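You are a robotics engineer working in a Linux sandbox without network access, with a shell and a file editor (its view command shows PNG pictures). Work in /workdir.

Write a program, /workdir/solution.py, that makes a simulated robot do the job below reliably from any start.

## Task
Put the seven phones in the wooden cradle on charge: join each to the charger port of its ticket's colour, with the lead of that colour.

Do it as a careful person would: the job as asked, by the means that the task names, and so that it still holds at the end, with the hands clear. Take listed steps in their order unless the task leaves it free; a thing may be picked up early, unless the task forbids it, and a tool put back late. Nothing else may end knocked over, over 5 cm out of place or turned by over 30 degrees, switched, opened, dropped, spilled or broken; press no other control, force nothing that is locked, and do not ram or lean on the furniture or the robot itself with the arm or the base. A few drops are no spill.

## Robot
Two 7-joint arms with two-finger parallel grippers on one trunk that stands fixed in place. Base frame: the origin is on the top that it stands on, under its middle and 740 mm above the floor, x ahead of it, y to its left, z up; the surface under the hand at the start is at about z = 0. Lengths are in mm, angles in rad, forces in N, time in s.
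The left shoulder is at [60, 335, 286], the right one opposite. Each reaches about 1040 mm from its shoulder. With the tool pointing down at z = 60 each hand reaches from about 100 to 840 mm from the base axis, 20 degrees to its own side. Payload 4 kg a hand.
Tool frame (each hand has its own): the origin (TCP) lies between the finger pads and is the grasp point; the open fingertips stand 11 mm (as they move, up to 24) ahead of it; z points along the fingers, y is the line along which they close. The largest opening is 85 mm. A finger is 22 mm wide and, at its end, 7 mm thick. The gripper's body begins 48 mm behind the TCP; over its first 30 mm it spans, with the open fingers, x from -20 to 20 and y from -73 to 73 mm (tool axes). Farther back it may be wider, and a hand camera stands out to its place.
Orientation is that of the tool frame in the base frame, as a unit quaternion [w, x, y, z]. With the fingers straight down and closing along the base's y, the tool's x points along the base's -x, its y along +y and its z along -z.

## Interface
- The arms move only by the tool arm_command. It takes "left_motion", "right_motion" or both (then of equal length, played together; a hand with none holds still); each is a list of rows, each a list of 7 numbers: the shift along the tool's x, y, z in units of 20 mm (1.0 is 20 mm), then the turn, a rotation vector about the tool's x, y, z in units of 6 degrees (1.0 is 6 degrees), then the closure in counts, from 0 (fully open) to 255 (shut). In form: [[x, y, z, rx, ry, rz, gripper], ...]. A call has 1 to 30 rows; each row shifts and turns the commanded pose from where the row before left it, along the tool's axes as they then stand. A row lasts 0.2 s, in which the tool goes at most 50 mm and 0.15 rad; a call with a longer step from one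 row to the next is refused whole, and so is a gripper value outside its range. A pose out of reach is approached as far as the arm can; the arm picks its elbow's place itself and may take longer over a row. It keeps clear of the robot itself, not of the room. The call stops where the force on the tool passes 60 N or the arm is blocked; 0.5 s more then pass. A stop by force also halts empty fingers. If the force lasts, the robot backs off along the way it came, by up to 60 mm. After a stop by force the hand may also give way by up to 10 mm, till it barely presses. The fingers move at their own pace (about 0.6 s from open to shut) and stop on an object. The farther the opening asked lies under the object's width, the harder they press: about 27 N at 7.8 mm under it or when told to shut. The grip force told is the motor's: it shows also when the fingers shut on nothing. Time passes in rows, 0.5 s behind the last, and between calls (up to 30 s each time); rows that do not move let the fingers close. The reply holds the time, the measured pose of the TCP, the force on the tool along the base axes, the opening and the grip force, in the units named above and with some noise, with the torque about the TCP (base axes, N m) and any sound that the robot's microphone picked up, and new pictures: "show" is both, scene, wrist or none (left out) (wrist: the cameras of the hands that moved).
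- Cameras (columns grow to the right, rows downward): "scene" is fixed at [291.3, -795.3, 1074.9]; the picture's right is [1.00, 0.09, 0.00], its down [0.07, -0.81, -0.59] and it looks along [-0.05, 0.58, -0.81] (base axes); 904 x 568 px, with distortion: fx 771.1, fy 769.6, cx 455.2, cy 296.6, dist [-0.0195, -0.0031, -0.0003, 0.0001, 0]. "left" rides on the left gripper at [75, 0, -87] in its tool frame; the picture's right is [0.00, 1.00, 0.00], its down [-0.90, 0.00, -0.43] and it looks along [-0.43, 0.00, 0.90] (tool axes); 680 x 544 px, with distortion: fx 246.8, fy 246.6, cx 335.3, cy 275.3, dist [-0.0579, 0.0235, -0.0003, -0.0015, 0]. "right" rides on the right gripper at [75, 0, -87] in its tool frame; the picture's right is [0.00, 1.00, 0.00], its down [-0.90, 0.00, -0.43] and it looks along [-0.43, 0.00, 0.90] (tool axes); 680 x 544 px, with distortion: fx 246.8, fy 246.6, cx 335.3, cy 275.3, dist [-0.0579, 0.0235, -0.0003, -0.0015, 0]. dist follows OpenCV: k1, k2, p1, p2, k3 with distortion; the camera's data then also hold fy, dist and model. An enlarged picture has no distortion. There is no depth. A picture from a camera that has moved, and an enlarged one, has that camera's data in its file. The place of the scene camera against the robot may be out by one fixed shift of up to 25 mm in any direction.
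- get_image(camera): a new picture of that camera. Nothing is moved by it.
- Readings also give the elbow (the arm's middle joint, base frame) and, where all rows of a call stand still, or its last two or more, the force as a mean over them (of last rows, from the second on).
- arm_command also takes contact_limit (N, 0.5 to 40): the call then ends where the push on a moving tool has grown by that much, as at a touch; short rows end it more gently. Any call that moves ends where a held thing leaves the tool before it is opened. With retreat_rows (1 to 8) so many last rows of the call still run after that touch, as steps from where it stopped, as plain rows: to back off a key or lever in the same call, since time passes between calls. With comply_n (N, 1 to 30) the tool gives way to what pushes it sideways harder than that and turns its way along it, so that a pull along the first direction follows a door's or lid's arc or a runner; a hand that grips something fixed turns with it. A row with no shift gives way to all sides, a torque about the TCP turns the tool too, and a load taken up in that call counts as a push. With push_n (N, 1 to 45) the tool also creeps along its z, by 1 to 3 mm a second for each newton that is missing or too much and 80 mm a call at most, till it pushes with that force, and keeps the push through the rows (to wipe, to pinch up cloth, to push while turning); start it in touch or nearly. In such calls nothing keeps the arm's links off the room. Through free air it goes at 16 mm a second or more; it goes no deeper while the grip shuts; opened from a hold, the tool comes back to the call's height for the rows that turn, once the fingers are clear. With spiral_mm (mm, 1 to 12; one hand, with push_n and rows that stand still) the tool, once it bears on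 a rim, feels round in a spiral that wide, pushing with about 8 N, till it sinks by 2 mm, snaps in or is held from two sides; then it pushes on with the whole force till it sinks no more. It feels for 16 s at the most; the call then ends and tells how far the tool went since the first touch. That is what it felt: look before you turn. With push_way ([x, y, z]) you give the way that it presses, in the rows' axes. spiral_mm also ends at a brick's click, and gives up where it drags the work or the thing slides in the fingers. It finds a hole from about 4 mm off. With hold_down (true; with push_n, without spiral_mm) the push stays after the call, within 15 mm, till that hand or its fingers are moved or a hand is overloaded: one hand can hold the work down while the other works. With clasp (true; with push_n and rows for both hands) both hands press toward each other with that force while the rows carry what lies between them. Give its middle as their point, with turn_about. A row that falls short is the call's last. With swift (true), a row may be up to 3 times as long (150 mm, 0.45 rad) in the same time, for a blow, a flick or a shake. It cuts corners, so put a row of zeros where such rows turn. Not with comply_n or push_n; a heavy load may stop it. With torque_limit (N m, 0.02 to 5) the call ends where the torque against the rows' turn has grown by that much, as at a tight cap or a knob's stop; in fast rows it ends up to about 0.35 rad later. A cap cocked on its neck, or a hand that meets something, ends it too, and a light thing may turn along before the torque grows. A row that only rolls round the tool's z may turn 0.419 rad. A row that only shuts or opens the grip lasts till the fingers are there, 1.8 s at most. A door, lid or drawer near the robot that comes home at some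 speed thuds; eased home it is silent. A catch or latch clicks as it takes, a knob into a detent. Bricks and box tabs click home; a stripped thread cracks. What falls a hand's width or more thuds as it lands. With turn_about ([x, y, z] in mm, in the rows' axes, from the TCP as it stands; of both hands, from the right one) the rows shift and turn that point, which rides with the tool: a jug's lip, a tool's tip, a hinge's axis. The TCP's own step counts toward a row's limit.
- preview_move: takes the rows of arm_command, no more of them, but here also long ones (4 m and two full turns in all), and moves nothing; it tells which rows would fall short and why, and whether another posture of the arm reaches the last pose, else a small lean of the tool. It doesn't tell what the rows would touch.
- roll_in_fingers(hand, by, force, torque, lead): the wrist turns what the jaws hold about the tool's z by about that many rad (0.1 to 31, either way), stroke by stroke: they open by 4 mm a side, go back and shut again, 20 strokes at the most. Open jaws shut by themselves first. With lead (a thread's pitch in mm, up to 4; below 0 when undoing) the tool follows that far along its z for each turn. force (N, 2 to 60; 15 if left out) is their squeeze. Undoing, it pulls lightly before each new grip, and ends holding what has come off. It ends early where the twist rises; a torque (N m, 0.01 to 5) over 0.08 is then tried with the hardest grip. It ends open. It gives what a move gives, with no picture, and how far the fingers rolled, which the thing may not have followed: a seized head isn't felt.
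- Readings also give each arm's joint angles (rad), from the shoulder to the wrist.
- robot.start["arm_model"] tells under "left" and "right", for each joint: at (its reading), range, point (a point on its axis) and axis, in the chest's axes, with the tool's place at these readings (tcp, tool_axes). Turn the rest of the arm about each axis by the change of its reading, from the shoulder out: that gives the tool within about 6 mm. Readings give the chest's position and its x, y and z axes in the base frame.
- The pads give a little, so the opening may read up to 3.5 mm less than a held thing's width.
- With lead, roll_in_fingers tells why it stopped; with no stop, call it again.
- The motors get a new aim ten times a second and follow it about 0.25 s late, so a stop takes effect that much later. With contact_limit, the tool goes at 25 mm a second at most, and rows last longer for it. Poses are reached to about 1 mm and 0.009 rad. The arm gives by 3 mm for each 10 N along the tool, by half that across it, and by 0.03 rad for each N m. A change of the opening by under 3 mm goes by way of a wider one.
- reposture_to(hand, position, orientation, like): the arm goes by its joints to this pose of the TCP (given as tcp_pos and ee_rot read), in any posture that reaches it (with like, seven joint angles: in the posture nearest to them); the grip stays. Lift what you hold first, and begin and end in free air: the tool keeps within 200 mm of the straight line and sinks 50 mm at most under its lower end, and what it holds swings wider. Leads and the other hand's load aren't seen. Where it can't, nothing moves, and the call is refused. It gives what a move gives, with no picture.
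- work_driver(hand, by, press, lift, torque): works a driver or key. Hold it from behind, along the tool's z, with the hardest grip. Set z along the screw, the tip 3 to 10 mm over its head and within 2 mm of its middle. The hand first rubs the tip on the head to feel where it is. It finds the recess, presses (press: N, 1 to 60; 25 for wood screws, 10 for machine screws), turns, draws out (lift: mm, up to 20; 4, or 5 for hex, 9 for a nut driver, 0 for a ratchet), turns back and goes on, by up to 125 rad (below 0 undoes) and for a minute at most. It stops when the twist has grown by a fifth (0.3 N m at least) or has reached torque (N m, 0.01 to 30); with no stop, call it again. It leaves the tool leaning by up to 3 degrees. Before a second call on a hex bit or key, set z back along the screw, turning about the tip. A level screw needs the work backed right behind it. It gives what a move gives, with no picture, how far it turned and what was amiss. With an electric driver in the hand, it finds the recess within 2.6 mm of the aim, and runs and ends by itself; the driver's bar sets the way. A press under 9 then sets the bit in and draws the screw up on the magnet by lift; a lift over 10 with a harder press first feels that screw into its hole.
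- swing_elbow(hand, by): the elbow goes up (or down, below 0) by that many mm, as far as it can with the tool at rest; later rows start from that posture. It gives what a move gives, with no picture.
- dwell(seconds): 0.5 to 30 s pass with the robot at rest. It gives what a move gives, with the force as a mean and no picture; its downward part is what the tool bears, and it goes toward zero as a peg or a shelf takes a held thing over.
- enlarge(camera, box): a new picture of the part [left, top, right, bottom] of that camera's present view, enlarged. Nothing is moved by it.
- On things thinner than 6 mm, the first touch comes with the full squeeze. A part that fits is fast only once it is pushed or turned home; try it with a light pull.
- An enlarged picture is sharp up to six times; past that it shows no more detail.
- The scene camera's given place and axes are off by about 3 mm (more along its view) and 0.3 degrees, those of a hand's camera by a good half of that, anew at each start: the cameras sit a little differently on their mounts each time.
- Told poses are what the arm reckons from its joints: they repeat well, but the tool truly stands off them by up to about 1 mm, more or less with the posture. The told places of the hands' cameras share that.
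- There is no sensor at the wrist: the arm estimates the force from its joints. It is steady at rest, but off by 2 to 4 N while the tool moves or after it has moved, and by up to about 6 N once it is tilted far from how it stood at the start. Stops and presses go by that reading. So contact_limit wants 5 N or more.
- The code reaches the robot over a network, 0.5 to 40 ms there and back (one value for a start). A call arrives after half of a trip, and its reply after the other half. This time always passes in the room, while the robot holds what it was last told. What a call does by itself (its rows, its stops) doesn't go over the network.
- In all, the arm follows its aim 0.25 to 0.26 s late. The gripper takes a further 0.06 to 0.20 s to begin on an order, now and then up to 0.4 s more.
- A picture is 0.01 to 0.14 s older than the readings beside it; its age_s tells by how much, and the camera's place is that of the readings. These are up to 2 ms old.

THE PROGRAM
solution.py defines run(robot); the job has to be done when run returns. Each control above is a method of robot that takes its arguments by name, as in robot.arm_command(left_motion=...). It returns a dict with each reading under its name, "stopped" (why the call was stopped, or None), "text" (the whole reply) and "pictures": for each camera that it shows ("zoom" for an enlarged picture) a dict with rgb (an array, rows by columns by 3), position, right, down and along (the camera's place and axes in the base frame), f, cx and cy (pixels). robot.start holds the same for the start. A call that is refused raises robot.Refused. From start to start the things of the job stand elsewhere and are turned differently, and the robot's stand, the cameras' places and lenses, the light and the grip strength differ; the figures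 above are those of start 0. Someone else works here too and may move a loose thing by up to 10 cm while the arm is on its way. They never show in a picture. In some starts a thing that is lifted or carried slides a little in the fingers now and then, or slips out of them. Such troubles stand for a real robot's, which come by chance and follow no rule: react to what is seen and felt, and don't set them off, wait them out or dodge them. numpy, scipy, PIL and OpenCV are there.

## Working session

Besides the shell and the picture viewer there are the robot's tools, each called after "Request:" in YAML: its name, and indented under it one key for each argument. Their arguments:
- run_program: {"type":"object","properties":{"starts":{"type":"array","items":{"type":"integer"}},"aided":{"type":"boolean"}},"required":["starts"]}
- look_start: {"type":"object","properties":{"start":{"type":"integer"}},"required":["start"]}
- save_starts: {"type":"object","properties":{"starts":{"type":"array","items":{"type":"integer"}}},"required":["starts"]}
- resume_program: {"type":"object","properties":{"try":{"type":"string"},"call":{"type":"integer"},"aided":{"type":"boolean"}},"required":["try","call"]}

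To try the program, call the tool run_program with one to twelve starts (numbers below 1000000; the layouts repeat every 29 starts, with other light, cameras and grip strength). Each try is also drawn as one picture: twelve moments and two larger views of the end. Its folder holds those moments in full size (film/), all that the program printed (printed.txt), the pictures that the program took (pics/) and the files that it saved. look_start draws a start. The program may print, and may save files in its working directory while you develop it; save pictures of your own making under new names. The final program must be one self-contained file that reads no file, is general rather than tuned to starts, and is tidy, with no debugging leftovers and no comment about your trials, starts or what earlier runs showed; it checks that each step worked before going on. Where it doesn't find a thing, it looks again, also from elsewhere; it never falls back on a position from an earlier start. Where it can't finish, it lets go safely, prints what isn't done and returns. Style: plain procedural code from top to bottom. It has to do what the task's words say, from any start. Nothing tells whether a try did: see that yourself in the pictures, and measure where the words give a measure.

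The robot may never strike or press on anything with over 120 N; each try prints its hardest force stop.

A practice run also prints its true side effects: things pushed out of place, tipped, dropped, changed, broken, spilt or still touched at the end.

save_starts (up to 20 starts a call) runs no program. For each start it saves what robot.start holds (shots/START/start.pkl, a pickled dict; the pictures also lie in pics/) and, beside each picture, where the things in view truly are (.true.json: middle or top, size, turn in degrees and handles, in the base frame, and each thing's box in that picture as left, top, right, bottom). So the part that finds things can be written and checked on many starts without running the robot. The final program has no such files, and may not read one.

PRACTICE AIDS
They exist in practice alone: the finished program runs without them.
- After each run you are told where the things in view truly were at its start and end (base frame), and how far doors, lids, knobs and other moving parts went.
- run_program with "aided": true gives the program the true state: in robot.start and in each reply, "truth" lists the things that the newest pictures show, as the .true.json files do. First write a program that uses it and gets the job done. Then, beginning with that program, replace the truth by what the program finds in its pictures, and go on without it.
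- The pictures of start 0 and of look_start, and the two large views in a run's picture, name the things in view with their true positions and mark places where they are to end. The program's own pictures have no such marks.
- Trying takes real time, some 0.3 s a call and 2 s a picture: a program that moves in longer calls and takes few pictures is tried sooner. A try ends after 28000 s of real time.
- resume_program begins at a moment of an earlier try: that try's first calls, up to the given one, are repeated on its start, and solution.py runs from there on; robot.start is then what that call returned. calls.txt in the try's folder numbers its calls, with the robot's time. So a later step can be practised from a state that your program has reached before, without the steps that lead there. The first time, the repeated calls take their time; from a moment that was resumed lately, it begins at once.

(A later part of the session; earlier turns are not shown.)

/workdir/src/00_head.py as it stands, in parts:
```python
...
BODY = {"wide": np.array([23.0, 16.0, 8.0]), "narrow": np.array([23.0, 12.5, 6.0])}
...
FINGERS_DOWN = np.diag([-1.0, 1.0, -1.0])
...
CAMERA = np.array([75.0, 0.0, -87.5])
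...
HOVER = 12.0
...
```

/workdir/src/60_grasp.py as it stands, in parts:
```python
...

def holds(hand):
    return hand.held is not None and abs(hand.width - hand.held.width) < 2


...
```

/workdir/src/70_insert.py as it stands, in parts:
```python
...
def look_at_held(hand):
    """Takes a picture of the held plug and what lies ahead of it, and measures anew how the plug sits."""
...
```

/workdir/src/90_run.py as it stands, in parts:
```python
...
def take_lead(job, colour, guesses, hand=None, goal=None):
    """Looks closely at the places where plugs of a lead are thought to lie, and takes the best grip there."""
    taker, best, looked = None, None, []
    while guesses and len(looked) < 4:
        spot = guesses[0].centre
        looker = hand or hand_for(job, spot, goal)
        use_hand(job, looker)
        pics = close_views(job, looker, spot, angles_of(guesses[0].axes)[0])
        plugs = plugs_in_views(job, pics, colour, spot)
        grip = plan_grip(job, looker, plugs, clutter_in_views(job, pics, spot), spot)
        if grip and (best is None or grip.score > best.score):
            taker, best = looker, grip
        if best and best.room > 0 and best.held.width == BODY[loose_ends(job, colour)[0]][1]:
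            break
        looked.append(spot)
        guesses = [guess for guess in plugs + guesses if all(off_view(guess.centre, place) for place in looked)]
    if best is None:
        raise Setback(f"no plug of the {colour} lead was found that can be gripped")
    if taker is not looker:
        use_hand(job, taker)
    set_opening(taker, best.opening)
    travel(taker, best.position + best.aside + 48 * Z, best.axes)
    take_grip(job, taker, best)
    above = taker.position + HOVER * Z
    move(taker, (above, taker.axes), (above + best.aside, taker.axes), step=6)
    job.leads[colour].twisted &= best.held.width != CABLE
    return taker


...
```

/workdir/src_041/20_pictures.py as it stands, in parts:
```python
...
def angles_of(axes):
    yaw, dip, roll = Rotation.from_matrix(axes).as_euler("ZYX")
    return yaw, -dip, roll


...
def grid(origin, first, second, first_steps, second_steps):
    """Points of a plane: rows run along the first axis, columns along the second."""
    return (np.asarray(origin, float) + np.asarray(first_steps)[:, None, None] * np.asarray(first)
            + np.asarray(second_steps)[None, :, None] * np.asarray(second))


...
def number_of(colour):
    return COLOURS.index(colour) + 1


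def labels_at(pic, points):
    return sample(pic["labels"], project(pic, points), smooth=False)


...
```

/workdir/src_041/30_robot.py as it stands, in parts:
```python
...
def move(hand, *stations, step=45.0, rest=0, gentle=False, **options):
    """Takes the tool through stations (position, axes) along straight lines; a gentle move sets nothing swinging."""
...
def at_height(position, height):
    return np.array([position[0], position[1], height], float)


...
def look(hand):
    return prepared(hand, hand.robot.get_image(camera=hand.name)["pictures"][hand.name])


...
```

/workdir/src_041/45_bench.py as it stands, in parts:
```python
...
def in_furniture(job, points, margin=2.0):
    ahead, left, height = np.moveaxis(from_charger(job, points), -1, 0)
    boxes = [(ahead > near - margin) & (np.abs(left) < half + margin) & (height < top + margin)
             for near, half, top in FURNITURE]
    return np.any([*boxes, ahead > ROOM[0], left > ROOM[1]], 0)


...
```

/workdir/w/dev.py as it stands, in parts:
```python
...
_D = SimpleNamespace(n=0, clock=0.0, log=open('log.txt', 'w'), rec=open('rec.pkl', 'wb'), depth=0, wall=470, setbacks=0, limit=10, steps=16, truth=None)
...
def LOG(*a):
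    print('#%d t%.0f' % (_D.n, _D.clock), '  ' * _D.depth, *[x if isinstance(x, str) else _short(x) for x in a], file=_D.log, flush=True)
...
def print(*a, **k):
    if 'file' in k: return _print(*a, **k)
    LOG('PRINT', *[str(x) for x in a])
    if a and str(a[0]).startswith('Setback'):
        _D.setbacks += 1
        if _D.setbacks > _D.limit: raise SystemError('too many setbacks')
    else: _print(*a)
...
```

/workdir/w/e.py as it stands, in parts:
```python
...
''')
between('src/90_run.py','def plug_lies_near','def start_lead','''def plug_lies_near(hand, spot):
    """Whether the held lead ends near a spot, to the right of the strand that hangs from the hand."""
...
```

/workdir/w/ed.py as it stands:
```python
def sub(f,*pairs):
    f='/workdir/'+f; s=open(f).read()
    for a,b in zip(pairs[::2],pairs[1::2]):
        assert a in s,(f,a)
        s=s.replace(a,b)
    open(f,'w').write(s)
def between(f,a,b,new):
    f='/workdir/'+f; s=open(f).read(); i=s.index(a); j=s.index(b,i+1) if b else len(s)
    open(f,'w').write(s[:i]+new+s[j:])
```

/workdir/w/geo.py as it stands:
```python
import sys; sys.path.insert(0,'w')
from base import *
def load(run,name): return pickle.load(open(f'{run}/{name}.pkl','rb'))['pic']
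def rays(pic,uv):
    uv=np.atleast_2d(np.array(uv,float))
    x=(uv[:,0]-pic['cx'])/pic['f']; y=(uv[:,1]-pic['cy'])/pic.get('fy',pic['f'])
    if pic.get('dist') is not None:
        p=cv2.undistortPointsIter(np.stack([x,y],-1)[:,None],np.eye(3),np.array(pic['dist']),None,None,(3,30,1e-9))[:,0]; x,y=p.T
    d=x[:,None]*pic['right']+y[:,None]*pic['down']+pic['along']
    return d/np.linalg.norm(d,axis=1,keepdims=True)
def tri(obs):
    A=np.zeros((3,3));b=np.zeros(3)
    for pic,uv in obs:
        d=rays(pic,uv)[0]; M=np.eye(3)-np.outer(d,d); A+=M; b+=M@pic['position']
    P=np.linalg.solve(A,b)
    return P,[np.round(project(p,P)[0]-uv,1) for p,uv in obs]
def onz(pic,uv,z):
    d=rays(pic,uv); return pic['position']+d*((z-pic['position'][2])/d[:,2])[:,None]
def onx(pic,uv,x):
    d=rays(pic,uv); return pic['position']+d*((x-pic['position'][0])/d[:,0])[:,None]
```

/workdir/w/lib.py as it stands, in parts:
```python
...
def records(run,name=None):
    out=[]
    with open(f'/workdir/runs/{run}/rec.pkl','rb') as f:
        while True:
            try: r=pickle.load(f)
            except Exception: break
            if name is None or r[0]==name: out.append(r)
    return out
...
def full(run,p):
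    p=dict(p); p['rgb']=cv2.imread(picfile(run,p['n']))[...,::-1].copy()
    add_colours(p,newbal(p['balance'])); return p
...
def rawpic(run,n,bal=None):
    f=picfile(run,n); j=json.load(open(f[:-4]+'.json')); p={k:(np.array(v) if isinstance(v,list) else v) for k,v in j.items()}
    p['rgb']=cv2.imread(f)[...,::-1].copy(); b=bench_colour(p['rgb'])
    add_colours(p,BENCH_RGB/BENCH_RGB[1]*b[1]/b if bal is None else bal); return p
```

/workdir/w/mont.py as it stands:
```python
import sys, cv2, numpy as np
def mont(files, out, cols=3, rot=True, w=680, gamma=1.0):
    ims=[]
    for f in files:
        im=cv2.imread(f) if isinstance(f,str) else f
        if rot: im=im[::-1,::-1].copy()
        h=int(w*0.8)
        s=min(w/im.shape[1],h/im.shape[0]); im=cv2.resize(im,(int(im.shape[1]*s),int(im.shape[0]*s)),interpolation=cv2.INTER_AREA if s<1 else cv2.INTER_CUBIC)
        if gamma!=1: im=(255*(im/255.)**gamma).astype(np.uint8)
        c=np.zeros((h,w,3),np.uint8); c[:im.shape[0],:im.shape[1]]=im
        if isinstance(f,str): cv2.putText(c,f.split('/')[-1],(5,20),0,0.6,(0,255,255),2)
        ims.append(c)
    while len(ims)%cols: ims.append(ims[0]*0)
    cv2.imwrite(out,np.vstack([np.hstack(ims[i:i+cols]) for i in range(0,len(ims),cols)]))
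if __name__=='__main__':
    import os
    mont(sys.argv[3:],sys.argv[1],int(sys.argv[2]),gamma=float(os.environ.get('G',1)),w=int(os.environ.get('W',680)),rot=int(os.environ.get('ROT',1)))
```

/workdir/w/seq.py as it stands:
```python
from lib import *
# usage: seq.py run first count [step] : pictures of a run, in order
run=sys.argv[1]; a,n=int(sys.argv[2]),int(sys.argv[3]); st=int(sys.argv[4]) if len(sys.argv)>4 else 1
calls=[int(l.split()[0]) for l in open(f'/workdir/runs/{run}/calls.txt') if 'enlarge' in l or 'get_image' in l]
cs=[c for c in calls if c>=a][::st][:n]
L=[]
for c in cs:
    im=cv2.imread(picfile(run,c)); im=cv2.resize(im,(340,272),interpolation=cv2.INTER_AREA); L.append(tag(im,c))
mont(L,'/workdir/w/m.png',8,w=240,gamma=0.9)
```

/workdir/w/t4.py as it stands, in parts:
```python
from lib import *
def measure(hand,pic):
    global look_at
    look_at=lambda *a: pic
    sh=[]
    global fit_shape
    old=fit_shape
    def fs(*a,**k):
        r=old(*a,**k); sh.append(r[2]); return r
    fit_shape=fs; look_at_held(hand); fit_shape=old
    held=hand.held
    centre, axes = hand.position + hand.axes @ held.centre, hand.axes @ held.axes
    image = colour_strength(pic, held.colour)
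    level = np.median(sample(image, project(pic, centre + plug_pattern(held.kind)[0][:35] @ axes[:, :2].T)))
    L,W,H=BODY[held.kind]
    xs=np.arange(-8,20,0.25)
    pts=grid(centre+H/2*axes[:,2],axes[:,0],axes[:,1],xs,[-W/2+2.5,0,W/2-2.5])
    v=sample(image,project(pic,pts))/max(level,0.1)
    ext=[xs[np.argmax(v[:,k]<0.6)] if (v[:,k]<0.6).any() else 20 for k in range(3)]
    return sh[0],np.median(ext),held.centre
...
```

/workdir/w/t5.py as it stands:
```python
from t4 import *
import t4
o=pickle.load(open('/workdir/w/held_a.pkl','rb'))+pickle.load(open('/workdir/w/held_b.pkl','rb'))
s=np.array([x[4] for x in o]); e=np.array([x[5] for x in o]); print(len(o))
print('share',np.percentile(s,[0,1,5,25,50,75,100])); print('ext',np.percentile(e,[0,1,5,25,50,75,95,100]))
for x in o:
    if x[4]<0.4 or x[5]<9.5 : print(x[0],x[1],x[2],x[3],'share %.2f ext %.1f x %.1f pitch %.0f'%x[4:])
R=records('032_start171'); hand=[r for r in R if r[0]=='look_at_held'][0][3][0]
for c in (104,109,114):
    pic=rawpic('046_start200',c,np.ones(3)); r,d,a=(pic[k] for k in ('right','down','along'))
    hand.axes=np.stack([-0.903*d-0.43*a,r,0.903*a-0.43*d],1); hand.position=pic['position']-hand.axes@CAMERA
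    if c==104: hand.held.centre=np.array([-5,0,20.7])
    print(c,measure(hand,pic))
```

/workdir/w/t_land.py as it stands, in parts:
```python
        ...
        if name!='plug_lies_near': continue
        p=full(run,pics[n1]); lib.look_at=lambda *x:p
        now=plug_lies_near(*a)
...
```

```bash
cd /workdir && python3 - <<'EOF'
import sys; sys.path.insert(0,'w')
from ed import *
sub('w/t4.py',"from lib import *\n","from lib import *\nimport lib\n","    global look_at\n    look_at=","    lib.look_at=","    global fit_shape\n","","fit_shape=fs; look_at_held(hand); fit_shape=old","lib.fit_shape=fs; look_at_held(hand); lib.fit_shape=old")
EOF
(python3 w/t4.py '041_*' a & python3 w/t4.py '03[12]_*' b; wait); cd w && python3 t5.py
```

```text
507
share [0.09 0.2  0.27 0.4  0.49 0.53 0.68]
ext [-1.75  5.04 10.   10.5  10.75 11.   16.   18.5 ]
041_start184 121 yellow narrow share 0.34 ext 10.0 x -4.8 pitch -0
041_start184 239 white wide share 0.30 ext 16.0 x -5.9 pitch -0
041_start184 259 white narrow share 0.37 ext 13.8 x -7.9 pitch -0
041_start184 356 red wide share 0.39 ext 10.0 x -10.4 pitch -0
041_start184 411 purple wide share 0.40 ext 4.0 x -16.0 pitch -0
041_start184 576 green narrow share 0.31 ext 10.2 x -3.9 pitch -0
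041_start185 241 white wide share 0.37 ext 11.5 x -12.8 pitch -0
041_start185 373 red narrow share 0.30 ext 10.5 x -6.0 pitch -0
041_start185 485 orange narrow share 0.36 ext 10.8 x -5.3 pitch -0
041_start186 280 white narrow share 0.16 ext 16.0 x -4.3 pitch -0
041_start186 449 purple narrow share 0.20 ext 11.0 x -6.6 pitch -0
041_start186 512 orange narrow share 0.30 ext 10.8 x -6.8 pitch -0
041_start186 570 green narrow share 0.33 ext 11.0 x -6.3 pitch -0
041_start187 350 red narrow share 0.27 ext 11.0 x -5.4 pitch -0
041_start187 407 purple narrow share 0.36 ext 10.8 x -5.3 pitch -0
041_start187 443 orange wide share 0.27 ext 10.8 x -5.5 pitch -0
041_start187 500 green wide share 0.37 ext 10.8 x -5.7 pitch -0
041_start188 132 yellow wide share 0.40 ext 10.8 x -3.9 pitch -0
041_start188 152 yellow narrow share 0.26 ext 10.5 x -4.8 pitch -0
041_start188 249 white wide share 0.36 ext 16.0 x -4.4 pitch -0
041_start189 463 orange narrow share 0.28 ext 11.2 x -6.8 pitch -0
041_start189 520 green narrow share 0.44 ext 2.8 x -3.2 pitch -0
041_start189 715 purple narrow share 0.31 ext 11.0 x -7.5 pitch -0
041_start190 210 blue narrow share 0.32 ext 11.0 x -5.4 pitch -0
041_start190 350 red narrow share 0.39 ext 10.8 x -4.5 pitch -0
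041_start190 463 orange narrow share 0.36 ext 10.8 x -4.6 pitch -0
041_start190 528 green narrow share 0.22 ext 10.5 x -4.1 pitch -0
041_start191 239 white wide share 0.24 ext 16.0 x -5.1 pitch -0
041_start191 545 green narrow share 0.37 ext 10.8 x -5.4 pitch -0
041_start192 334 blue narrow share 0.22 ext 10.2 x -3.5 pitch -8
041_start192 389 white narrow share 0.25 ext 13.5 x -8.5 pitch -0
041_start193 122 yellow narrow share 0.21 ext 3.0 x -13.2 pitch -0
041_start193 186 blue wide share 0.36 ext 5.0 x -10.4 pitch -0
041_start193 207 blue narrow share 0.24 ext -1.8 x -18.3 pitch -0
041_start193 349 red narrow share 0.09 ext 10.5 x -4.8 pitch -0
041_start193 385 purple wide share 0.35 ext 10.2 x -5.6 pitch -0
041_start193 406 purple narrow share 0.20 ext 10.5 x -5.3 pitch -0
041_start193 531 green wide share 0.39 ext 11.5 x -4.6 pitch -0
041_start193 553 green narrow share 0.35 ext 6.8 x -8.4 pitch 6
041_start194 202 blue wide share 0.34 ext 10.8 x -5.6 pitch -0
041_start194 257 white wide share 0.30 ext 9.0 x -8.7 pitch -0
041_start194 598 green wide share 0.33 ext 11.0 x -4.0 pitch -0
041_start210 451 purple wide share 0.35 ext 10.2 x -10.1 pitch -0
041_start210 472 purple narrow share 0.28 ext 10.5 x -5.7 pitch -0
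041_start210 535 orange narrow share 0.22 ext 10.5 x -4.6 pitch -0
041_start210 572 green wide share 0.31 ext 10.5 x -5.4 pitch -0
031_start132 126 yellow narrow share 0.21 ext 10.2 x -5.3 pitch -0
031_start132 209 blue narrow share 0.23 ext 5.8 x -9.0 pitch -0
031_start132 330 red wide share 0.30 ext 10.0 x -5.3 pitch -0
031_start132 350 red narrow share 0.38 ext 10.2 x -4.6 pitch -0
031_start132 386 purple wide share 0.38 ext 10.0 x -6.8 pitch -0
031_start132 407 purple narrow share 0.24 ext 10.5 x -4.8 pitch -0
031_start132 463 orange narrow share 0.36 ext 10.5 x -4.6 pitch -0
031_start133 259 white narrow share 0.31 ext 16.0 x -5.6 pitch -0
031_start133 524 green wide share 0.30 ext 10.5 x -5.7 pitch -0
031_start134 240 white wide share 0.36 ext 15.0 x -6.3 pitch -0
031_start134 439 orange wide share 0.37 ext 10.2 x -3.3 pitch -0
031_start134 459 orange narrow share 0.20 ext 10.8 x -5.9 pitch -0
031_start136 259 white narrow share 0.30 ext 16.2 x -5.2 pitch -0
031_start136 438 orange wide share 0.40 ext 10.8 x -5.7 pitch 6
031_start136 520 green wide share 0.36 ext 10.8 x -10.7 pitch -0
031_start136 541 green narrow share 0.33 ext 11.0 x -4.1 pitch 6
031_start137 292 blue narrow share 0.33 ext 11.0 x -5.8 pitch -0
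031_start137 347 white narrow share 0.32 ext 16.2 x -4.9 pitch -0
031_start137 543 orange narrow share 0.34 ext 10.5 x -5.6 pitch -0
031_start138 260 white narrow share 0.37 ext 16.0 x -6.2 pitch -0
031_start138 462 orange narrow share 0.21 ext 11.0 x -6.2 pitch 11
031_start138 499 green wide share 0.38 ext 11.0 x -4.4 pitch -0
031_start139 235 blue narrow share 0.29 ext 11.2 x -5.4 pitch -0
031_start139 289 white narrow share 0.33 ext 16.5 x -4.8 pitch -0
031_start140 127 yellow narrow share 0.35 ext 11.2 x -4.6 pitch -0
031_start140 491 orange wide share 0.34 ext 10.5 x -4.8 pitch -0
031_start141 292 white narrow share 0.32 ext 16.5 x -5.4 pitch -0
031_start141 487 orange narrow share 0.28 ext 10.8 x -5.5 pitch -0
031_start142 184 yellow narrow share 0.39 ext 10.8 x -5.6 pitch -0
031_start142 246 blue wide share 0.29 ext 10.5 x -5.3 pitch -0
031_start142 625 orange narrow share 0.36 ext 11.0 x -6.9 pitch -0
031_start143 261 white narrow share 0.40 ext 16.0 x -4.5 pitch -0
031_start143 402 purple narrow share 0.30 ext 11.0 x -4.6 pitch -0
031_start143 438 orange wide share 0.38 ext 10.5 x -5.3 pitch -0
031_start143 495 green wide share 0.29 ext 10.0 x -4.3 pitch -0
031_start143 516 green narrow share 0.28 ext 11.0 x -5.8 pitch -0
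032_start144 263 white narrow share 0.30 ext 15.8 x -4.8 pitch -0
032_start144 373 red narrow share 0.40 ext 11.0 x -7.0 pitch -0
032_start145 262 white narrow share 0.28 ext 15.8 x -5.9 pitch -0
032_start145 348 red narrow share 0.39 ext 11.0 x -6.3 pitch -0
032_start145 470 orange wide share 0.39 ext 10.5 x -6.1 pitch -0
032_start145 490 orange narrow share 0.39 ext 10.8 x -5.7 pitch -0
032_start145 527 green wide share 0.39 ext 10.5 x -5.6 pitch -0
032_start148 379 purple wide share 0.34 ext 10.0 x -4.6 pitch -0
032_start148 400 purple narrow share 0.29 ext 10.2 x -6.0 pitch -0
032_start148 456 orange narrow share 0.36 ext 10.2 x -5.5 pitch -0
032_start148 493 green wide share 0.37 ext 10.5 x -5.8 pitch -0
032_start150 122 yellow narrow share 0.14 ext 10.5 x -4.4 pitch -0
032_start150 184 blue wide share 0.35 ext 4.5 x -10.2 pitch -0
032_start150 205 blue narrow share 0.29 ext 5.8 x -9.6 pitch -0
032_start150 262 white narrow share 0.31 ext 14.0 x -7.5 pitch -0
032_start150 348 red narrow share 0.09 ext 10.5 x -3.2 pitch -0
032_start150 405 purple narrow share 0.32 ext 8.5 x -7.3 pitch -0
032_start150 520 green narrow share 0.33 ext 8.2 x -6.7 pitch 6
032_start151 449 white narrow share 0.29 ext 16.0 x -5.4 pitch -0
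032_start151 569 purple wide share 0.37 ext 9.8 x -5.2 pitch 10
032_start153 258 white narrow share 0.28 ext 6.8 x -15.2 pitch -0
032_start153 479 orange narrow share 0.39 ext 10.8 x -5.8 pitch -0
032_start156 241 white wide share 0.39 ext 13.8 x -9.9 pitch -0
032_start156 582 purple narrow share 0.25 ext 6.8 x -9.5 pitch -0
032_start156 817 green wide share 0.38 ext 10.0 x -6.6 pitch -0
032_start157 208 blue narrow share 0.22 ext 11.2 x -3.4 pitch -0
032_start157 494 orange narrow share 0.33 ext 10.5 x -5.5 pitch -0
032_start160 259 white narrow share 0.26 ext 15.8 x -6.3 pitch -0
032_start160 381 purple wide share 0.39 ext 10.2 x -4.5 pitch -0
032_start160 408 purple narrow share 0.26 ext 11.2 x -6.1 pitch -0
032_start160 464 orange narrow share 0.33 ext 11.0 x -5.2 pitch -0
032_start166 330 white narrow share 0.36 ext 15.5 x -5.3 pitch -0
032_start166 470 purple narrow share 0.22 ext 11.0 x -4.7 pitch -0
032_start166 526 orange narrow share 0.38 ext 11.2 x -5.2 pitch -0
032_start166 584 green narrow share 0.28 ext 11.0 x -4.9 pitch -0
032_start167 408 purple wide share 0.38 ext 10.5 x -5.5 pitch -0
032_start167 601 orange wide share 0.38 ext 11.0 x -5.0 pitch -0
032_start167 658 green wide share 0.38 ext 10.8 x -4.7 pitch -0
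032_start171 333 white narrow share 0.36 ext 15.8 x -5.4 pitch -0
032_start171 533 orange narrow share 0.21 ext 10.8 x -4.8 pitch -0
032_start171 597 green narrow share 0.26 ext 10.5 x -3.4 pitch -0
104 (np.float64(0.297144151928803), np.float64(6.25), array([-17.56,   0.22,  20.7 ]))
109 (np.float64(0.26024552900789005), np.float64(-1.75), array([-14.33,   0.72,  20.71]))
114 (np.float64(0.32591394463102324), np.float64(20.0), array([-7.64, -0.19, 20.72]))
```

```bash
cd /workdir && python3 w/seq.py 046_start200 286 104
```

```text
(no output)
```

View /workdir/w/m.png

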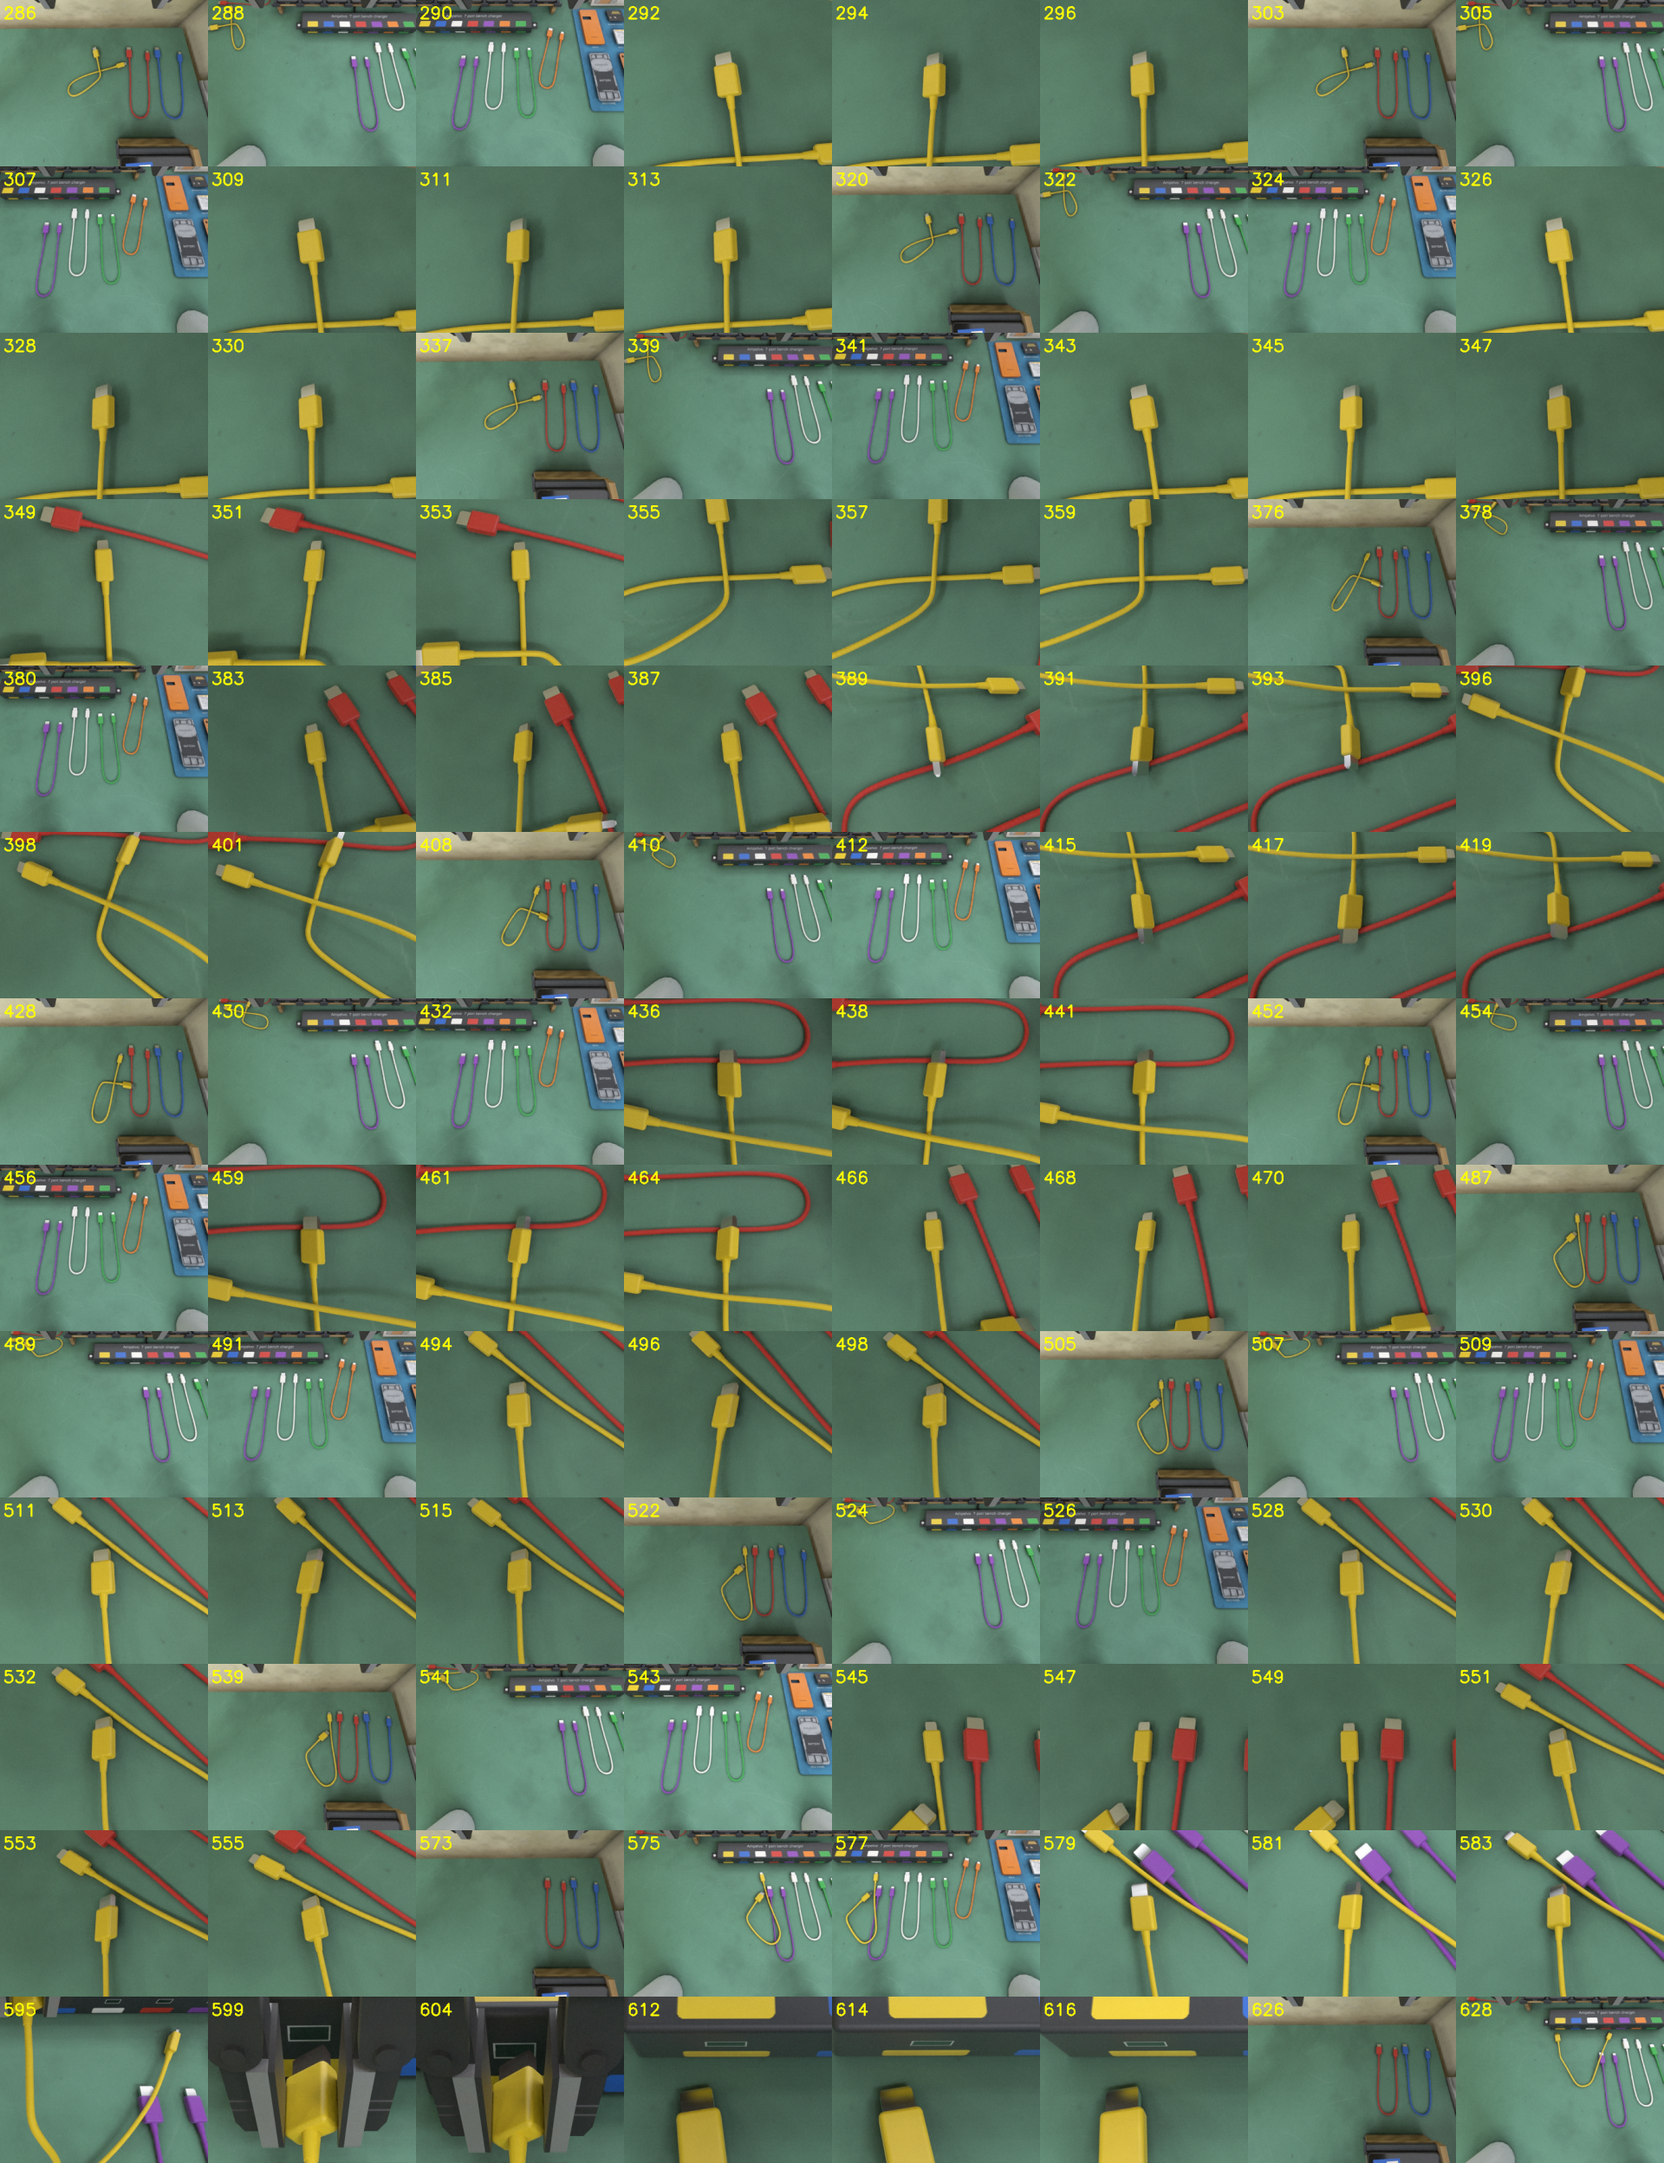

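```bash
cd /workdir && cat > w/t6.py <<'EOF'
from lib import *
def length(pic,held,position,tool):
    centre, axes = position + tool @ held.centre, tool @ held.axes
    L,W,H=BODY[held.kind]
    lanes=grid(centre,axes[:,0],axes[:,1],np.arange(-30,30,0.25),[-W/2+2,W/2-2])
    return (labels_at(pic,lanes)==number_of(held.colour)).sum(0)*0.25
if __name__=='__main__':
  out=[]
  for d in sorted(glob.glob('/workdir/runs/'+sys.argv[1]+'/rec.pkl')):
    run=d.split('/')[3]
    for name,n0,n1,a,r in records(run):
        if name!='look_at_held': continue
        hand=a[0]
        out.append((run,n1,hand.held.colour,hand.held.kind,length(full(run,r),hand.held,hand.position,hand.axes),np.degrees(angles_of(FINGERS_DOWN@hand.held.axes)[1])))
  pickle.dump(out,open('/workdir/w/held_%s.pkl'%sys.argv[2],'wb'))
EOF
(python3 w/t6.py '0[24][1-9]_*' a & python3 w/t6.py '03[0-5]_*' b; wait) 2>&1 | tail -3
cat > w/t5.py <<'EOF'
from t6 import *
o=pickle.load(open('/workdir/w/held_a.pkl','rb'))+pickle.load(open('/workdir/w/held_b.pkl','rb'))
print(len(o))
for k in BODY:
    print(k,np.percentile([x[4].max() for x in o if x[3]==k],[0,1,5,25,50,75,95,100]))
for x in o:
    if x[4].max()<24.5: print(*x)
R=records('032_start171'); hand=[r for r in R if r[0]=='look_at_held'][0][3][0]
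for c in (104,109,114,599):
    pic=rawpic('046_start200',c,np.ones(3)); r,d,a=(pic[k] for k in ('right','down','along'))
    hand.axes=np.stack([-0.903*d-0.43*a,r,0.903*a-0.43*d],1); hand.position=pic['position']-hand.axes@CAMERA
    print(c,length(pic,hand.held,hand.position,hand.axes))
EOF
cd w && python3 t5.py
```

```text
picmap mismatch 168 32
picmap mismatch 138 21
picmap mismatch 138 19
1012
wide [ 7.25 15.27 25.26 27.25 27.75 30.25 32.5  37.25]
narrow [21.   24.75 25.5  26.   26.5  28.06 34.96 41.75]
022_start101 498 green wide [14.25 18.5 ] -0.0
022_start103 499 green wide [ 8.25 11.25] -0.0
022_start105 496 green wide [13.5 19. ] -0.0
025_start109 627 green wide [20.5  16.25] -0.0
025_start113 105 yellow wide [14.  15.5] -0.0
025_start114 496 green wide [16.25 16.  ] -0.0
025_start119 541 green wide [17. 16.] -0.0
025_start120 497 green wide [13.5 17. ] -0.0
026_start110 151 yellow narrow [21.  20.5] -0.0
026_start110 430 purple narrow [22.75 22.  ] -0.0
026_start110 524 orange wide [ 9.25 11.25] -0.0
026_start110 578 orange narrow [23.   24.25] -0.0
026_start110 636 green narrow [20.5 21.5] -0.0
026_start121 513 green wide [23.75 16.5 ] -0.0
026_start125 527 green wide [19.5 12. ] -0.0
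026_start129 503 green wide [11.25 11.5 ] -0.0
041_start187 500 green wide [17.75 21.  ] -0.0
041_start188 503 green wide [17.5 11. ] -0.0
041_start189 520 green narrow [21.25  9.75] -0.0
041_start191 524 green wide [19.25 21.25] -0.0
041_start192 624 green wide [7.5  7.75] -0.0
031_start133 524 green wide [13.5 19. ] -0.0
031_start136 520 green wide [17.75 16.  ] -0.0
031_start139 522 green wide [7.25 7.  ] -0.0
032_start151 690 green wide [16.25 19.5 ] -0.0
032_start153 516 green wide [13.   15.25] -0.0
032_start160 501 green wide [18.25 15.75] -0.0
033_start167 474 purple wide [19.75 20.  ] 11.79852625712145
033_start167 479 purple wide [19. 19.] 11.79852625712145
033_start167 484 purple wide [17.75 17.5 ] 11.79852625712145
104 [25.   25.25]
109 [22.   30.75]
114 [27.5  25.75]
599 [28.75 26.25]
```

```bash
cd /workdir && python3 - <<'EOF'
import sys; sys.path.insert(0,'w')
from ed import *
sub('src/90_run.py','''    above = taker.position + HOVER * Z
    move(taker, (above, taker.axes), (above + best.aside, taker.axes), step=6)
''','''    draw_out(job, taker, best.aside)
''')
sub('src/60_grasp.py','''def holds(hand):
''','''def draw_out(job, hand, aside):
    """Raises a gripped plug a little and draws it from under the arcs and the cradle's rim, which would catch it."""
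    nose = hand.axes @ (hand.held.centre + 20 * hand.held.axes[:, 0]) * (1, 1, 0)
    back = nose * in_furniture(job, at_height(hand.position + nose, 60), 10)
    above = hand.position + HOVER * Z
    move(hand, (above, hand.axes), (above + aside - back, hand.axes), step=6)


def holds(hand):
''')
EOF
cat > w/x_yellow.py <<'EOF'
_run0=_run
_work=work_on
def work_on(job, colour):
    if colour != 'yellow': raise SystemError('yellow done')
    return _work(job, colour)
_cab=grips_on_cable
def grips_on_cable(job, hand, plug, clutter): return _cab(job, hand, plug, clutter) if plug.colour != 'yellow' or job.leads['yellow'].steps > 2 else []
_draw=draw_out
def draw_out(job, hand, aside):
    p=hand.position; _draw(job, hand, aside); LOG('drawn', hand.position-p)
    if hand.held.colour == 'yellow': look(hand)
def _run(robot):
    _D.n = 81
    robot.start = robot.r.arm_command(left_motion=[[0]*7], right_motion=[[0]*7], show='wrist')
    _run0(robot)
EOF
w/build.sh w/x_yellow.py
```

```text
1502 solution.py
```

Request:
resume_program:
  try: "046_start200"
  call: 80

```text
start 200: the program ran to its end; ended at 376 s after 136 calls; force stops 0; side effects: none; picture: runs/047_start200/film.png
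truly, at the start (base frame, mm): blue charging lead middle [240.0, 109.0, 3.0]; blue wide plug middle [336.0, 128.0, 5.0], turned -91.0 degrees; blue narrow plug middle [335.0, 88.0, 4.0], turned -91.0 degrees; yellow charging lead middle [372.0, 352.0, 2.0]; yellow wide plug middle [463.0, 317.0, 4.0], turned -123.0 degrees; yellow narrow plug middle [441.0, 284.0, 4.0], turned -123.0 degrees; red charging lead middle [263.0, 155.0, 3.0]; red wide plug middle [345.0, 206.0, 4.0], turned -69.0 degrees; red narrow plug middle [358.0, 169.0, 4.0], turned -70.0 degrees; white charging lead middle [250.0, -46.0, 2.0]; white wide plug middle [346.0, -26.0, 4.0], turned -90.0 degrees; white narrow plug middle [344.0, -66.0, 4.0], turned -90.0 degrees; green charging lead middle [232.0, -134.0, 2.0]; green wide plug middle [326.0, -107.0, 4.0], turned -86.0 degrees; green narrow plug middle [328.0, -147.0, 4.0], turned -86.0 degrees; purple charging lead middle [205.0, 35.0, 2.0]
truly, at the end (base frame, mm): yellow charging lead middle [343.0, 154.0, 49.0]; yellow wide plug middle [388.0, 180.0, 26.0], turned -90.0 degrees; yellow narrow plug middle [458.0, 182.0, 73.0], turned -90.0 degrees; red wide plug middle [519.0, 509.0, 4.0], turned 0.0 degrees; white charging lead middle [250.0, -46.0, 2.0]; white wide plug middle [346.0, -26.0, 4.0], turned -90.0 degrees; white narrow plug middle [344.0, -66.0, 4.0], turned -90.0 degrees; green charging lead middle [232.0, -134.0, 2.0]; green wide plug middle [326.0, -107.0, 4.0], turned -86.0 degrees; green narrow plug middle [328.0, -147.0, 4.0], turned -86.0 degrees; purple charging lead middle [205.0, 35.0, 2.0]; purple wide plug middle [301.0, 55.0, 4.0], turned -90.0 degrees; purple narrow plug middle [300.0, 15.0, 4.0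], turned -90.0 degrees; orange charging lead middle [299.0, -208.0, 2.0]; orange wide plug middle [396.0, -215.0, 4.0], turned -106.0 degrees; orange narrow plug middle [384.0, -253.0, 4.0], turned -106.0 degrees
yellow done
```

```bash
cd /workdir && python3 w/lg.py 047_start200 95 230 | cut -c1-230 | grep -v "^#[0-9]* ELBOW"; grep -n drawn runs/047_start200/log.txt
```

```text
#95 fit_row = ([399.8 30.1 26.6], 0.74)
#99 fit_row = ([469.7 30.0 73.4], 0.60)
#99 find_ports = {14}
#99 >work_on yellow
#106 >start_lead yellow
#106 guesses_on = (<yellow narrow [441.8 284.1 3.] ypr[-36. -0. 0.] s1.00>, <yellow narrow [458.8 323.1 3.] ypr[-24. -0. 0.] s0.81>)
#112 seen = (<yellow narrow [442.3 283.3 4.7] ypr[-32.2 -0.2 0.8] s0.58>, <yellow wide [459.8 319.3 5.5] ypr[-32.6 0.2 0.7] s0.35>)
#112 PRINT Setback: no plug of the yellow lead was found that can be gripped
#112 >work_on yellow
#121 >start_lead yellow
#121 guesses_on = (<yellow narrow [443.8 283.1 3.] ypr[-30. -0. 0.] s1.00>, <yellow narrow [459.8 323.1 3.] ypr[-24. -0. 0.] s0.81>)
#127 seen = (<yellow narrow [442.3 283.4 6.5] ypr[-32.5 0.4 -33.6] s0.48>, <yellow narrow [460.8 321.8 0.3] ypr[-32.9 -0.6 -60.9] s0.30>)
#127 PRINT Setback: no plug of the yellow lead was found that can be gripped
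#127 >work_on yellow
#135 >start_lead yellow
#135 guesses_on = (<yellow narrow [441.8 284.1 3.] ypr[-36. -0. 0.] s1.00>, <yellow narrow [461.8 323.1 3.] ypr[-24. -0. 0.] s0.81>)
#141 seen = (<yellow narrow [442.4 283.5 5.3] ypr[-32.4 0.9 -35.4] s0.46>, <yellow narrow [461.0 322.1 -1.1] ypr[-29.7 4.9 -67.3] s0.33>)
#141 plan_grip = <[414.6 300.8 24.2] ypr[33. -0. 0.] o10.6 held=<yellow narrow w3.0 rFalse [-32.7 0. 21.2] ypr[0. -0. 0.]> aside=[0. 0. 0.] room=2.5 s1.93>
#143 move left [415.9 300.8 24.4] F [0.5 0.6 0.6] w 10.30
#144 picked w 2.90
#145 drawn [-44. 28.8 11.3]
#146 free_strip = 59.95
#146 >lay_out left 59.95
#146 >lay_aside left 59.95
#156 move left [499.9 478.3 26.7] F [1.1 -1.1 1.3] w 3.10
#158 >work_on yellow
#164 >start_lead yellow
#164 guesses_on = (<yellow wide [432.8 482.1 3.] ypr[126. -0. 0.] s1.00>, <yellow narrow [500.8 517.1 3.] ypr[114. -0. 0.] s0.99>)
#171 seen = (<yellow wide [432.2 481.8 5.1] ypr[124.9 -0.8 1.6] s0.72>)
#171 plan_grip = <[435.1 477.7 24.7] ypr[-124.9 -0. 0.] o23.0 held=<yellow wide w16.0 rTrue [-5. 0. 20.7] ypr[0. -0. 0.]> aside=[0. 0. 0.] room=2.5 s7.20>
#173 move left [435.3 478.2 26.] F [-0.3 -1.8 -0.6] w 23.50
#174 picked w 16.10
#175 drawn [-0.2 -0.2 12.2]
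#185 plug_lies_near = True
#187 way_past_cables = [0. 0. 0.]
#189 held <yellow wide w16.0 rTrue [-5.6 -0.0 21.7] ypr[0. -0. 0.]> pic189
#189 port = ([400.6 180.0 26.], 0.84)
#191 move left [384.1 180.2 47.8] F [-10.8 -1.3 4.3] w 16.1 heard: snap
#192 move left [384.3 180.3 47.9] F [-15.5 -2.4 5.1] w 16.10
#195 plug_in = True
#195 >work_on yellow
#195 >finish_lead yellow narrow
#201 seen = (<yellow narrow [334.0 88.7 3.8] ypr[-24.6 -0.3 0.5] s0.66>)
#201 plan_grip = <[329.5 90.8 24.7] ypr[24.6 -0. 0.] o19.5 held=<yellow narrow w12.5 rTrue [-5. 0. 21.7] ypr[0. -0. 0.]> aside=[0. 0. 0.] room=2.5 s5.20>
#203 move left [329.6 91.5 25.1] F [-0.7 0.1 -0.6] w 19.20
#204 picked w 12.50
#205 drawn [0.7 -0.4 11.7]
#208 way_past_cables = [0. 0. 0.]
#210 held <yellow narrow w12.5 rTrue [-6.2 -0.0 22.1] ypr[0. -0. 0.]> pic210
#210 port = ([471.4 182.1 72.5], 0.68)
#212 move left [454.6 182.3 94.6] F [-10. 0.1 1.3] w 12.5 heard: snap
#213 move left [454.8 182.3 94.6] F [-15.5 0.2 3.7] w 12.50
#216 plug_in = True
#216 END real 396.2 cpu 20.49
34:#145 t250      drawn [-44.   28.8  11.3]
54:#175 t309      drawn [-0.2 -0.2 12.2]
71:#205 t362      drawn [ 0.7 -0.4 11.7]
```

```bash
cd /workdir && cat > w/t7.py <<'EOF'
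import glob,re
n=0; fails=0
for f in sorted(glob.glob('/workdir/runs/0[2-4][0-9]_*/log.txt')):
    L=open(f).read().split('\n')
    for i,l in enumerate(L):
        m=re.search(r'look_at_held <(\w+) (\w+) width=\S+ ready=\S+ \[\s*(\S+)\s+(\S+)\s+(\S+)\s*\]',l)
        if not m: continue
        n+=1; x=float(m.group(3)); nxt=[]
        for k in L[i+1:i+8]:
            if 'look_at_held' in k or 'plug_in' in k or 'PRINT' in k: break
            if ' move ' in k: nxt.append('snap' if 'snap' in k else 'push')
        ok='snap' in nxt
        fails+=not ok
        if x<-12.5 or not ok or nxt[0]!='snap': print(f.split('/')[3],l.split()[0],m.group(1),m.group(2),x,nxt)
print(n,fails)
EOF
python3 w/t7.py | tail -70
```

```text
022_start106 #102 yellow wide -1.76 ['push', 'push']
022_start106 #107 yellow wide -1.95 ['push', 'snap']
022_start106 #505 green wide -4.04 ['push', 'snap']
022_start107 #185 blue wide -1.56 ['push', 'snap']
025_start109 #627 green wide -4.79 ['push', 'snap', 'push']
025_start111 #271 white wide -1.78 ['push', 'snap', 'push']
025_start111 #292 white narrow -1.38 ['push', 'snap', 'push']
025_start113 #105 yellow wide -17.2 ['push', 'push']
025_start113 #110 yellow wide -14.43 ['snap', 'push']
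025_start113 #249 white wide -8.96 ['push', 'snap', 'push']
025_start113 #410 purple narrow -10.43 ['push', 'snap', 'push']
025_start113 #527 green narrow -7.46 ['push', 'snap', 'push']
025_start114 #241 white wide -8.91 ['push', 'snap', 'push']
025_start117 #243 white wide -9.45 ['push', 'snap', 'push']
025_start117 #264 white narrow -7.79 ['push', 'snap', 'push']
025_start118 #264 white narrow -7.58 ['push', 'snap', 'push']
025_start119 #239 white wide -1.5 ['push', 'push']
025_start119 #244 white wide 0.05 []
025_start120 #240 white wide -14.14 ['push', 'snap', 'push']
026_start110 #268 white wide -9.21 ['push', 'snap', 'push']
026_start110 #289 white narrow -8.61 ['push', 'snap', 'push']
026_start110 #524 orange wide -14.76 ['snap', 'push']
026_start121 #513 green wide -4.39 ['push', 'snap', 'push']
026_start122 #555 green wide -4.32 ['push', 'snap', 'push']
026_start125 #268 white wide -8.93 ['push', 'snap', 'push']
026_start125 #290 white narrow -8.21 ['push', 'snap', 'push']
026_start126 #259 white narrow -7.53 ['push', 'snap', 'push']
026_start126 #535 orange narrow -16.55 ['push', 'snap', 'push']
026_start127 #961 green narrow -6.05 ['push', 'snap', 'push']
026_start129 #387 purple wide -16.36 ['push', 'snap', 'push']
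026_start130 #271 blue narrow -16.44 ['push', 'snap', 'push']
026_start130 #468 purple narrow -13.95 ['push', 'snap', 'push']
026_start131 #492 green wide -6.12 ['push', 'snap', 'push']
031_start132 #209 blue narrow -9.01 ['push', 'snap', 'push']
031_start133 #524 green wide -5.71 ['push', 'snap', 'push']
031_start138 #499 green wide -4.36 ['push', 'snap', 'push']
032_start150 #184 blue wide -10.21 ['push', 'snap', 'push']
032_start150 #205 blue narrow -9.61 ['push', 'snap', 'push']
032_start150 #241 white wide -8.28 ['push', 'snap', 'push']
032_start150 #498 green wide -4.77 ['push', 'snap', 'push']
032_start151 #569 purple wide -5.22 ['push', 'snap', 'push']
032_start153 #258 white narrow -15.23 ['push', 'snap', 'push']
032_start156 #582 purple narrow -9.47 ['push', 'snap', 'push']
032_start156 #618 orange wide -5.76 ['push', 'snap', 'push']
033_start167 #474 purple wide -5.07 ['push', 'push']
033_start167 #479 purple wide -4.95 ['push', 'push']
033_start167 #484 purple wide -4.83 ['push', 'push']
034_start167 #471 purple narrow -4.0 ['push']
034_start167 #651 orange wide -5.7 ['push']
034_start167 #763 green wide -4.24 ['push', 'snap', 'push']
034_start167 #785 green narrow -4.85 ['push']
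035_start167 #471 purple narrow -5.28 ['push']
035_start167 #646 orange wide -4.88 ['push']
035_start167 #731 green wide -4.34 ['push', 'snap', 'push']
035_start167 #777 green narrow -4.7 ['push']
041_start184 #259 white narrow -7.86 ['push', 'snap', 'push']
041_start184 #411 purple wide -15.96 ['push', 'snap', 'push']
041_start185 #241 white wide -12.83 ['push', 'snap', 'push']
041_start192 #334 blue narrow -3.5 ['push', 'snap', 'push']
041_start193 #122 yellow narrow -13.2 ['push', 'snap', 'push']
041_start193 #186 blue wide -10.35 ['push', 'snap', 'push']
041_start193 #207 blue narrow -18.31 ['push', 'snap', 'push']
041_start193 #531 green wide -4.63 ['push', 'snap', 'push', 'push']
041_start193 #553 green narrow -8.44 ['push', 'snap', 'push']
041_start194 #257 white wide -8.74 ['push', 'snap', 'push']
041_start194 #598 green wide -3.98 ['push', 'snap', 'push']
041_start210 #239 white wide 1.45 []
041_start210 #281 white wide -4.85 ['push', 'snap', 'push']
041_start210 #572 green wide -5.38 ['push', 'snap', 'push']
975 14
```

```bash
cd /workdir && python3 w/lg.py 025_start113 80 116 | cut -c1-230; python3 w/v.py 3 025s113:86,105,110
```

```text
#80 >start_lead yellow
#80 guesses_on = (<yellow narrow [442.6 283.7 3.] ypr[-36. -0. 0.] s1.00>, <yellow wide [460.6 321.7 3.] ypr[-30. -0. 0.] s0.81>)
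#87 seen = (<yellow narrow [443.3 282.5 3.2] ypr[-32.4 1.5 1.9] s0.79>, <yellow wide [458.5 320.3 4.0] ypr[-32.7 0.7 -0.1] s0.37>)
#87 plan_grip = <[450.1 325.7 24.7] ypr[28.1 -0. 0.] o24.2 held=<yellow wide w16.0 rTrue [-9.9 -0. 20.7] ypr[0. -0. 0.]> room=2.5 s6.70>
#88 ELBOW arm_command rel 489 [297.9 519.1 577.2] [449.8 325.3 72.5] j7 2.76
#89 ELBOW swing_elbow rel 411 [284.9 441.2 623.1] [449.8 325.5 72.6] j7 3.0 ()
#90 move left [449.7 325.7 24.4] F [1.9 0. -0.5] w 24.00
#91 picked w 16.00
#101 plug_lies_near = True
#103 way_past_cables = [0. 0. 0.]
#105 held <yellow wide w16.0 rTrue [-17.2 0.0 20.7] ypr[0. -0. 0.] s0.28> pic105
#105 port = ([401.1 179.7 26.], 0.83)
#107 move left [366.9 179.9 46.2] F [1. 2.1 -1.6] w 16.0 STOP limit
#108 move left [373.2 179.7 52.5] F [0.4 0.8 -3.1] w 16.0 the left tool went since the first touch: [5.8, -0.2, 5.8] | STOP it sank and bears again, or is held from two sides
#110 held <yellow wide w16.0 rTrue [-14.4 -0.1 20.7] ypr[0. -0. 0.] s0.42> pic110
#110 port = ([401.1 179.6 26.], 0.85)
#112 move left [376. 180.1 48.5] F [-11.4 -0.2 0.6] w 16.0 heard: snap
#113 move left [376.5 180.1 48.4] F [-14.6 -0.5 -0.4] w 16.00
#116 plug_in = True
#116 >work_on yellow
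#116 >finish_lead yellow narrow
```

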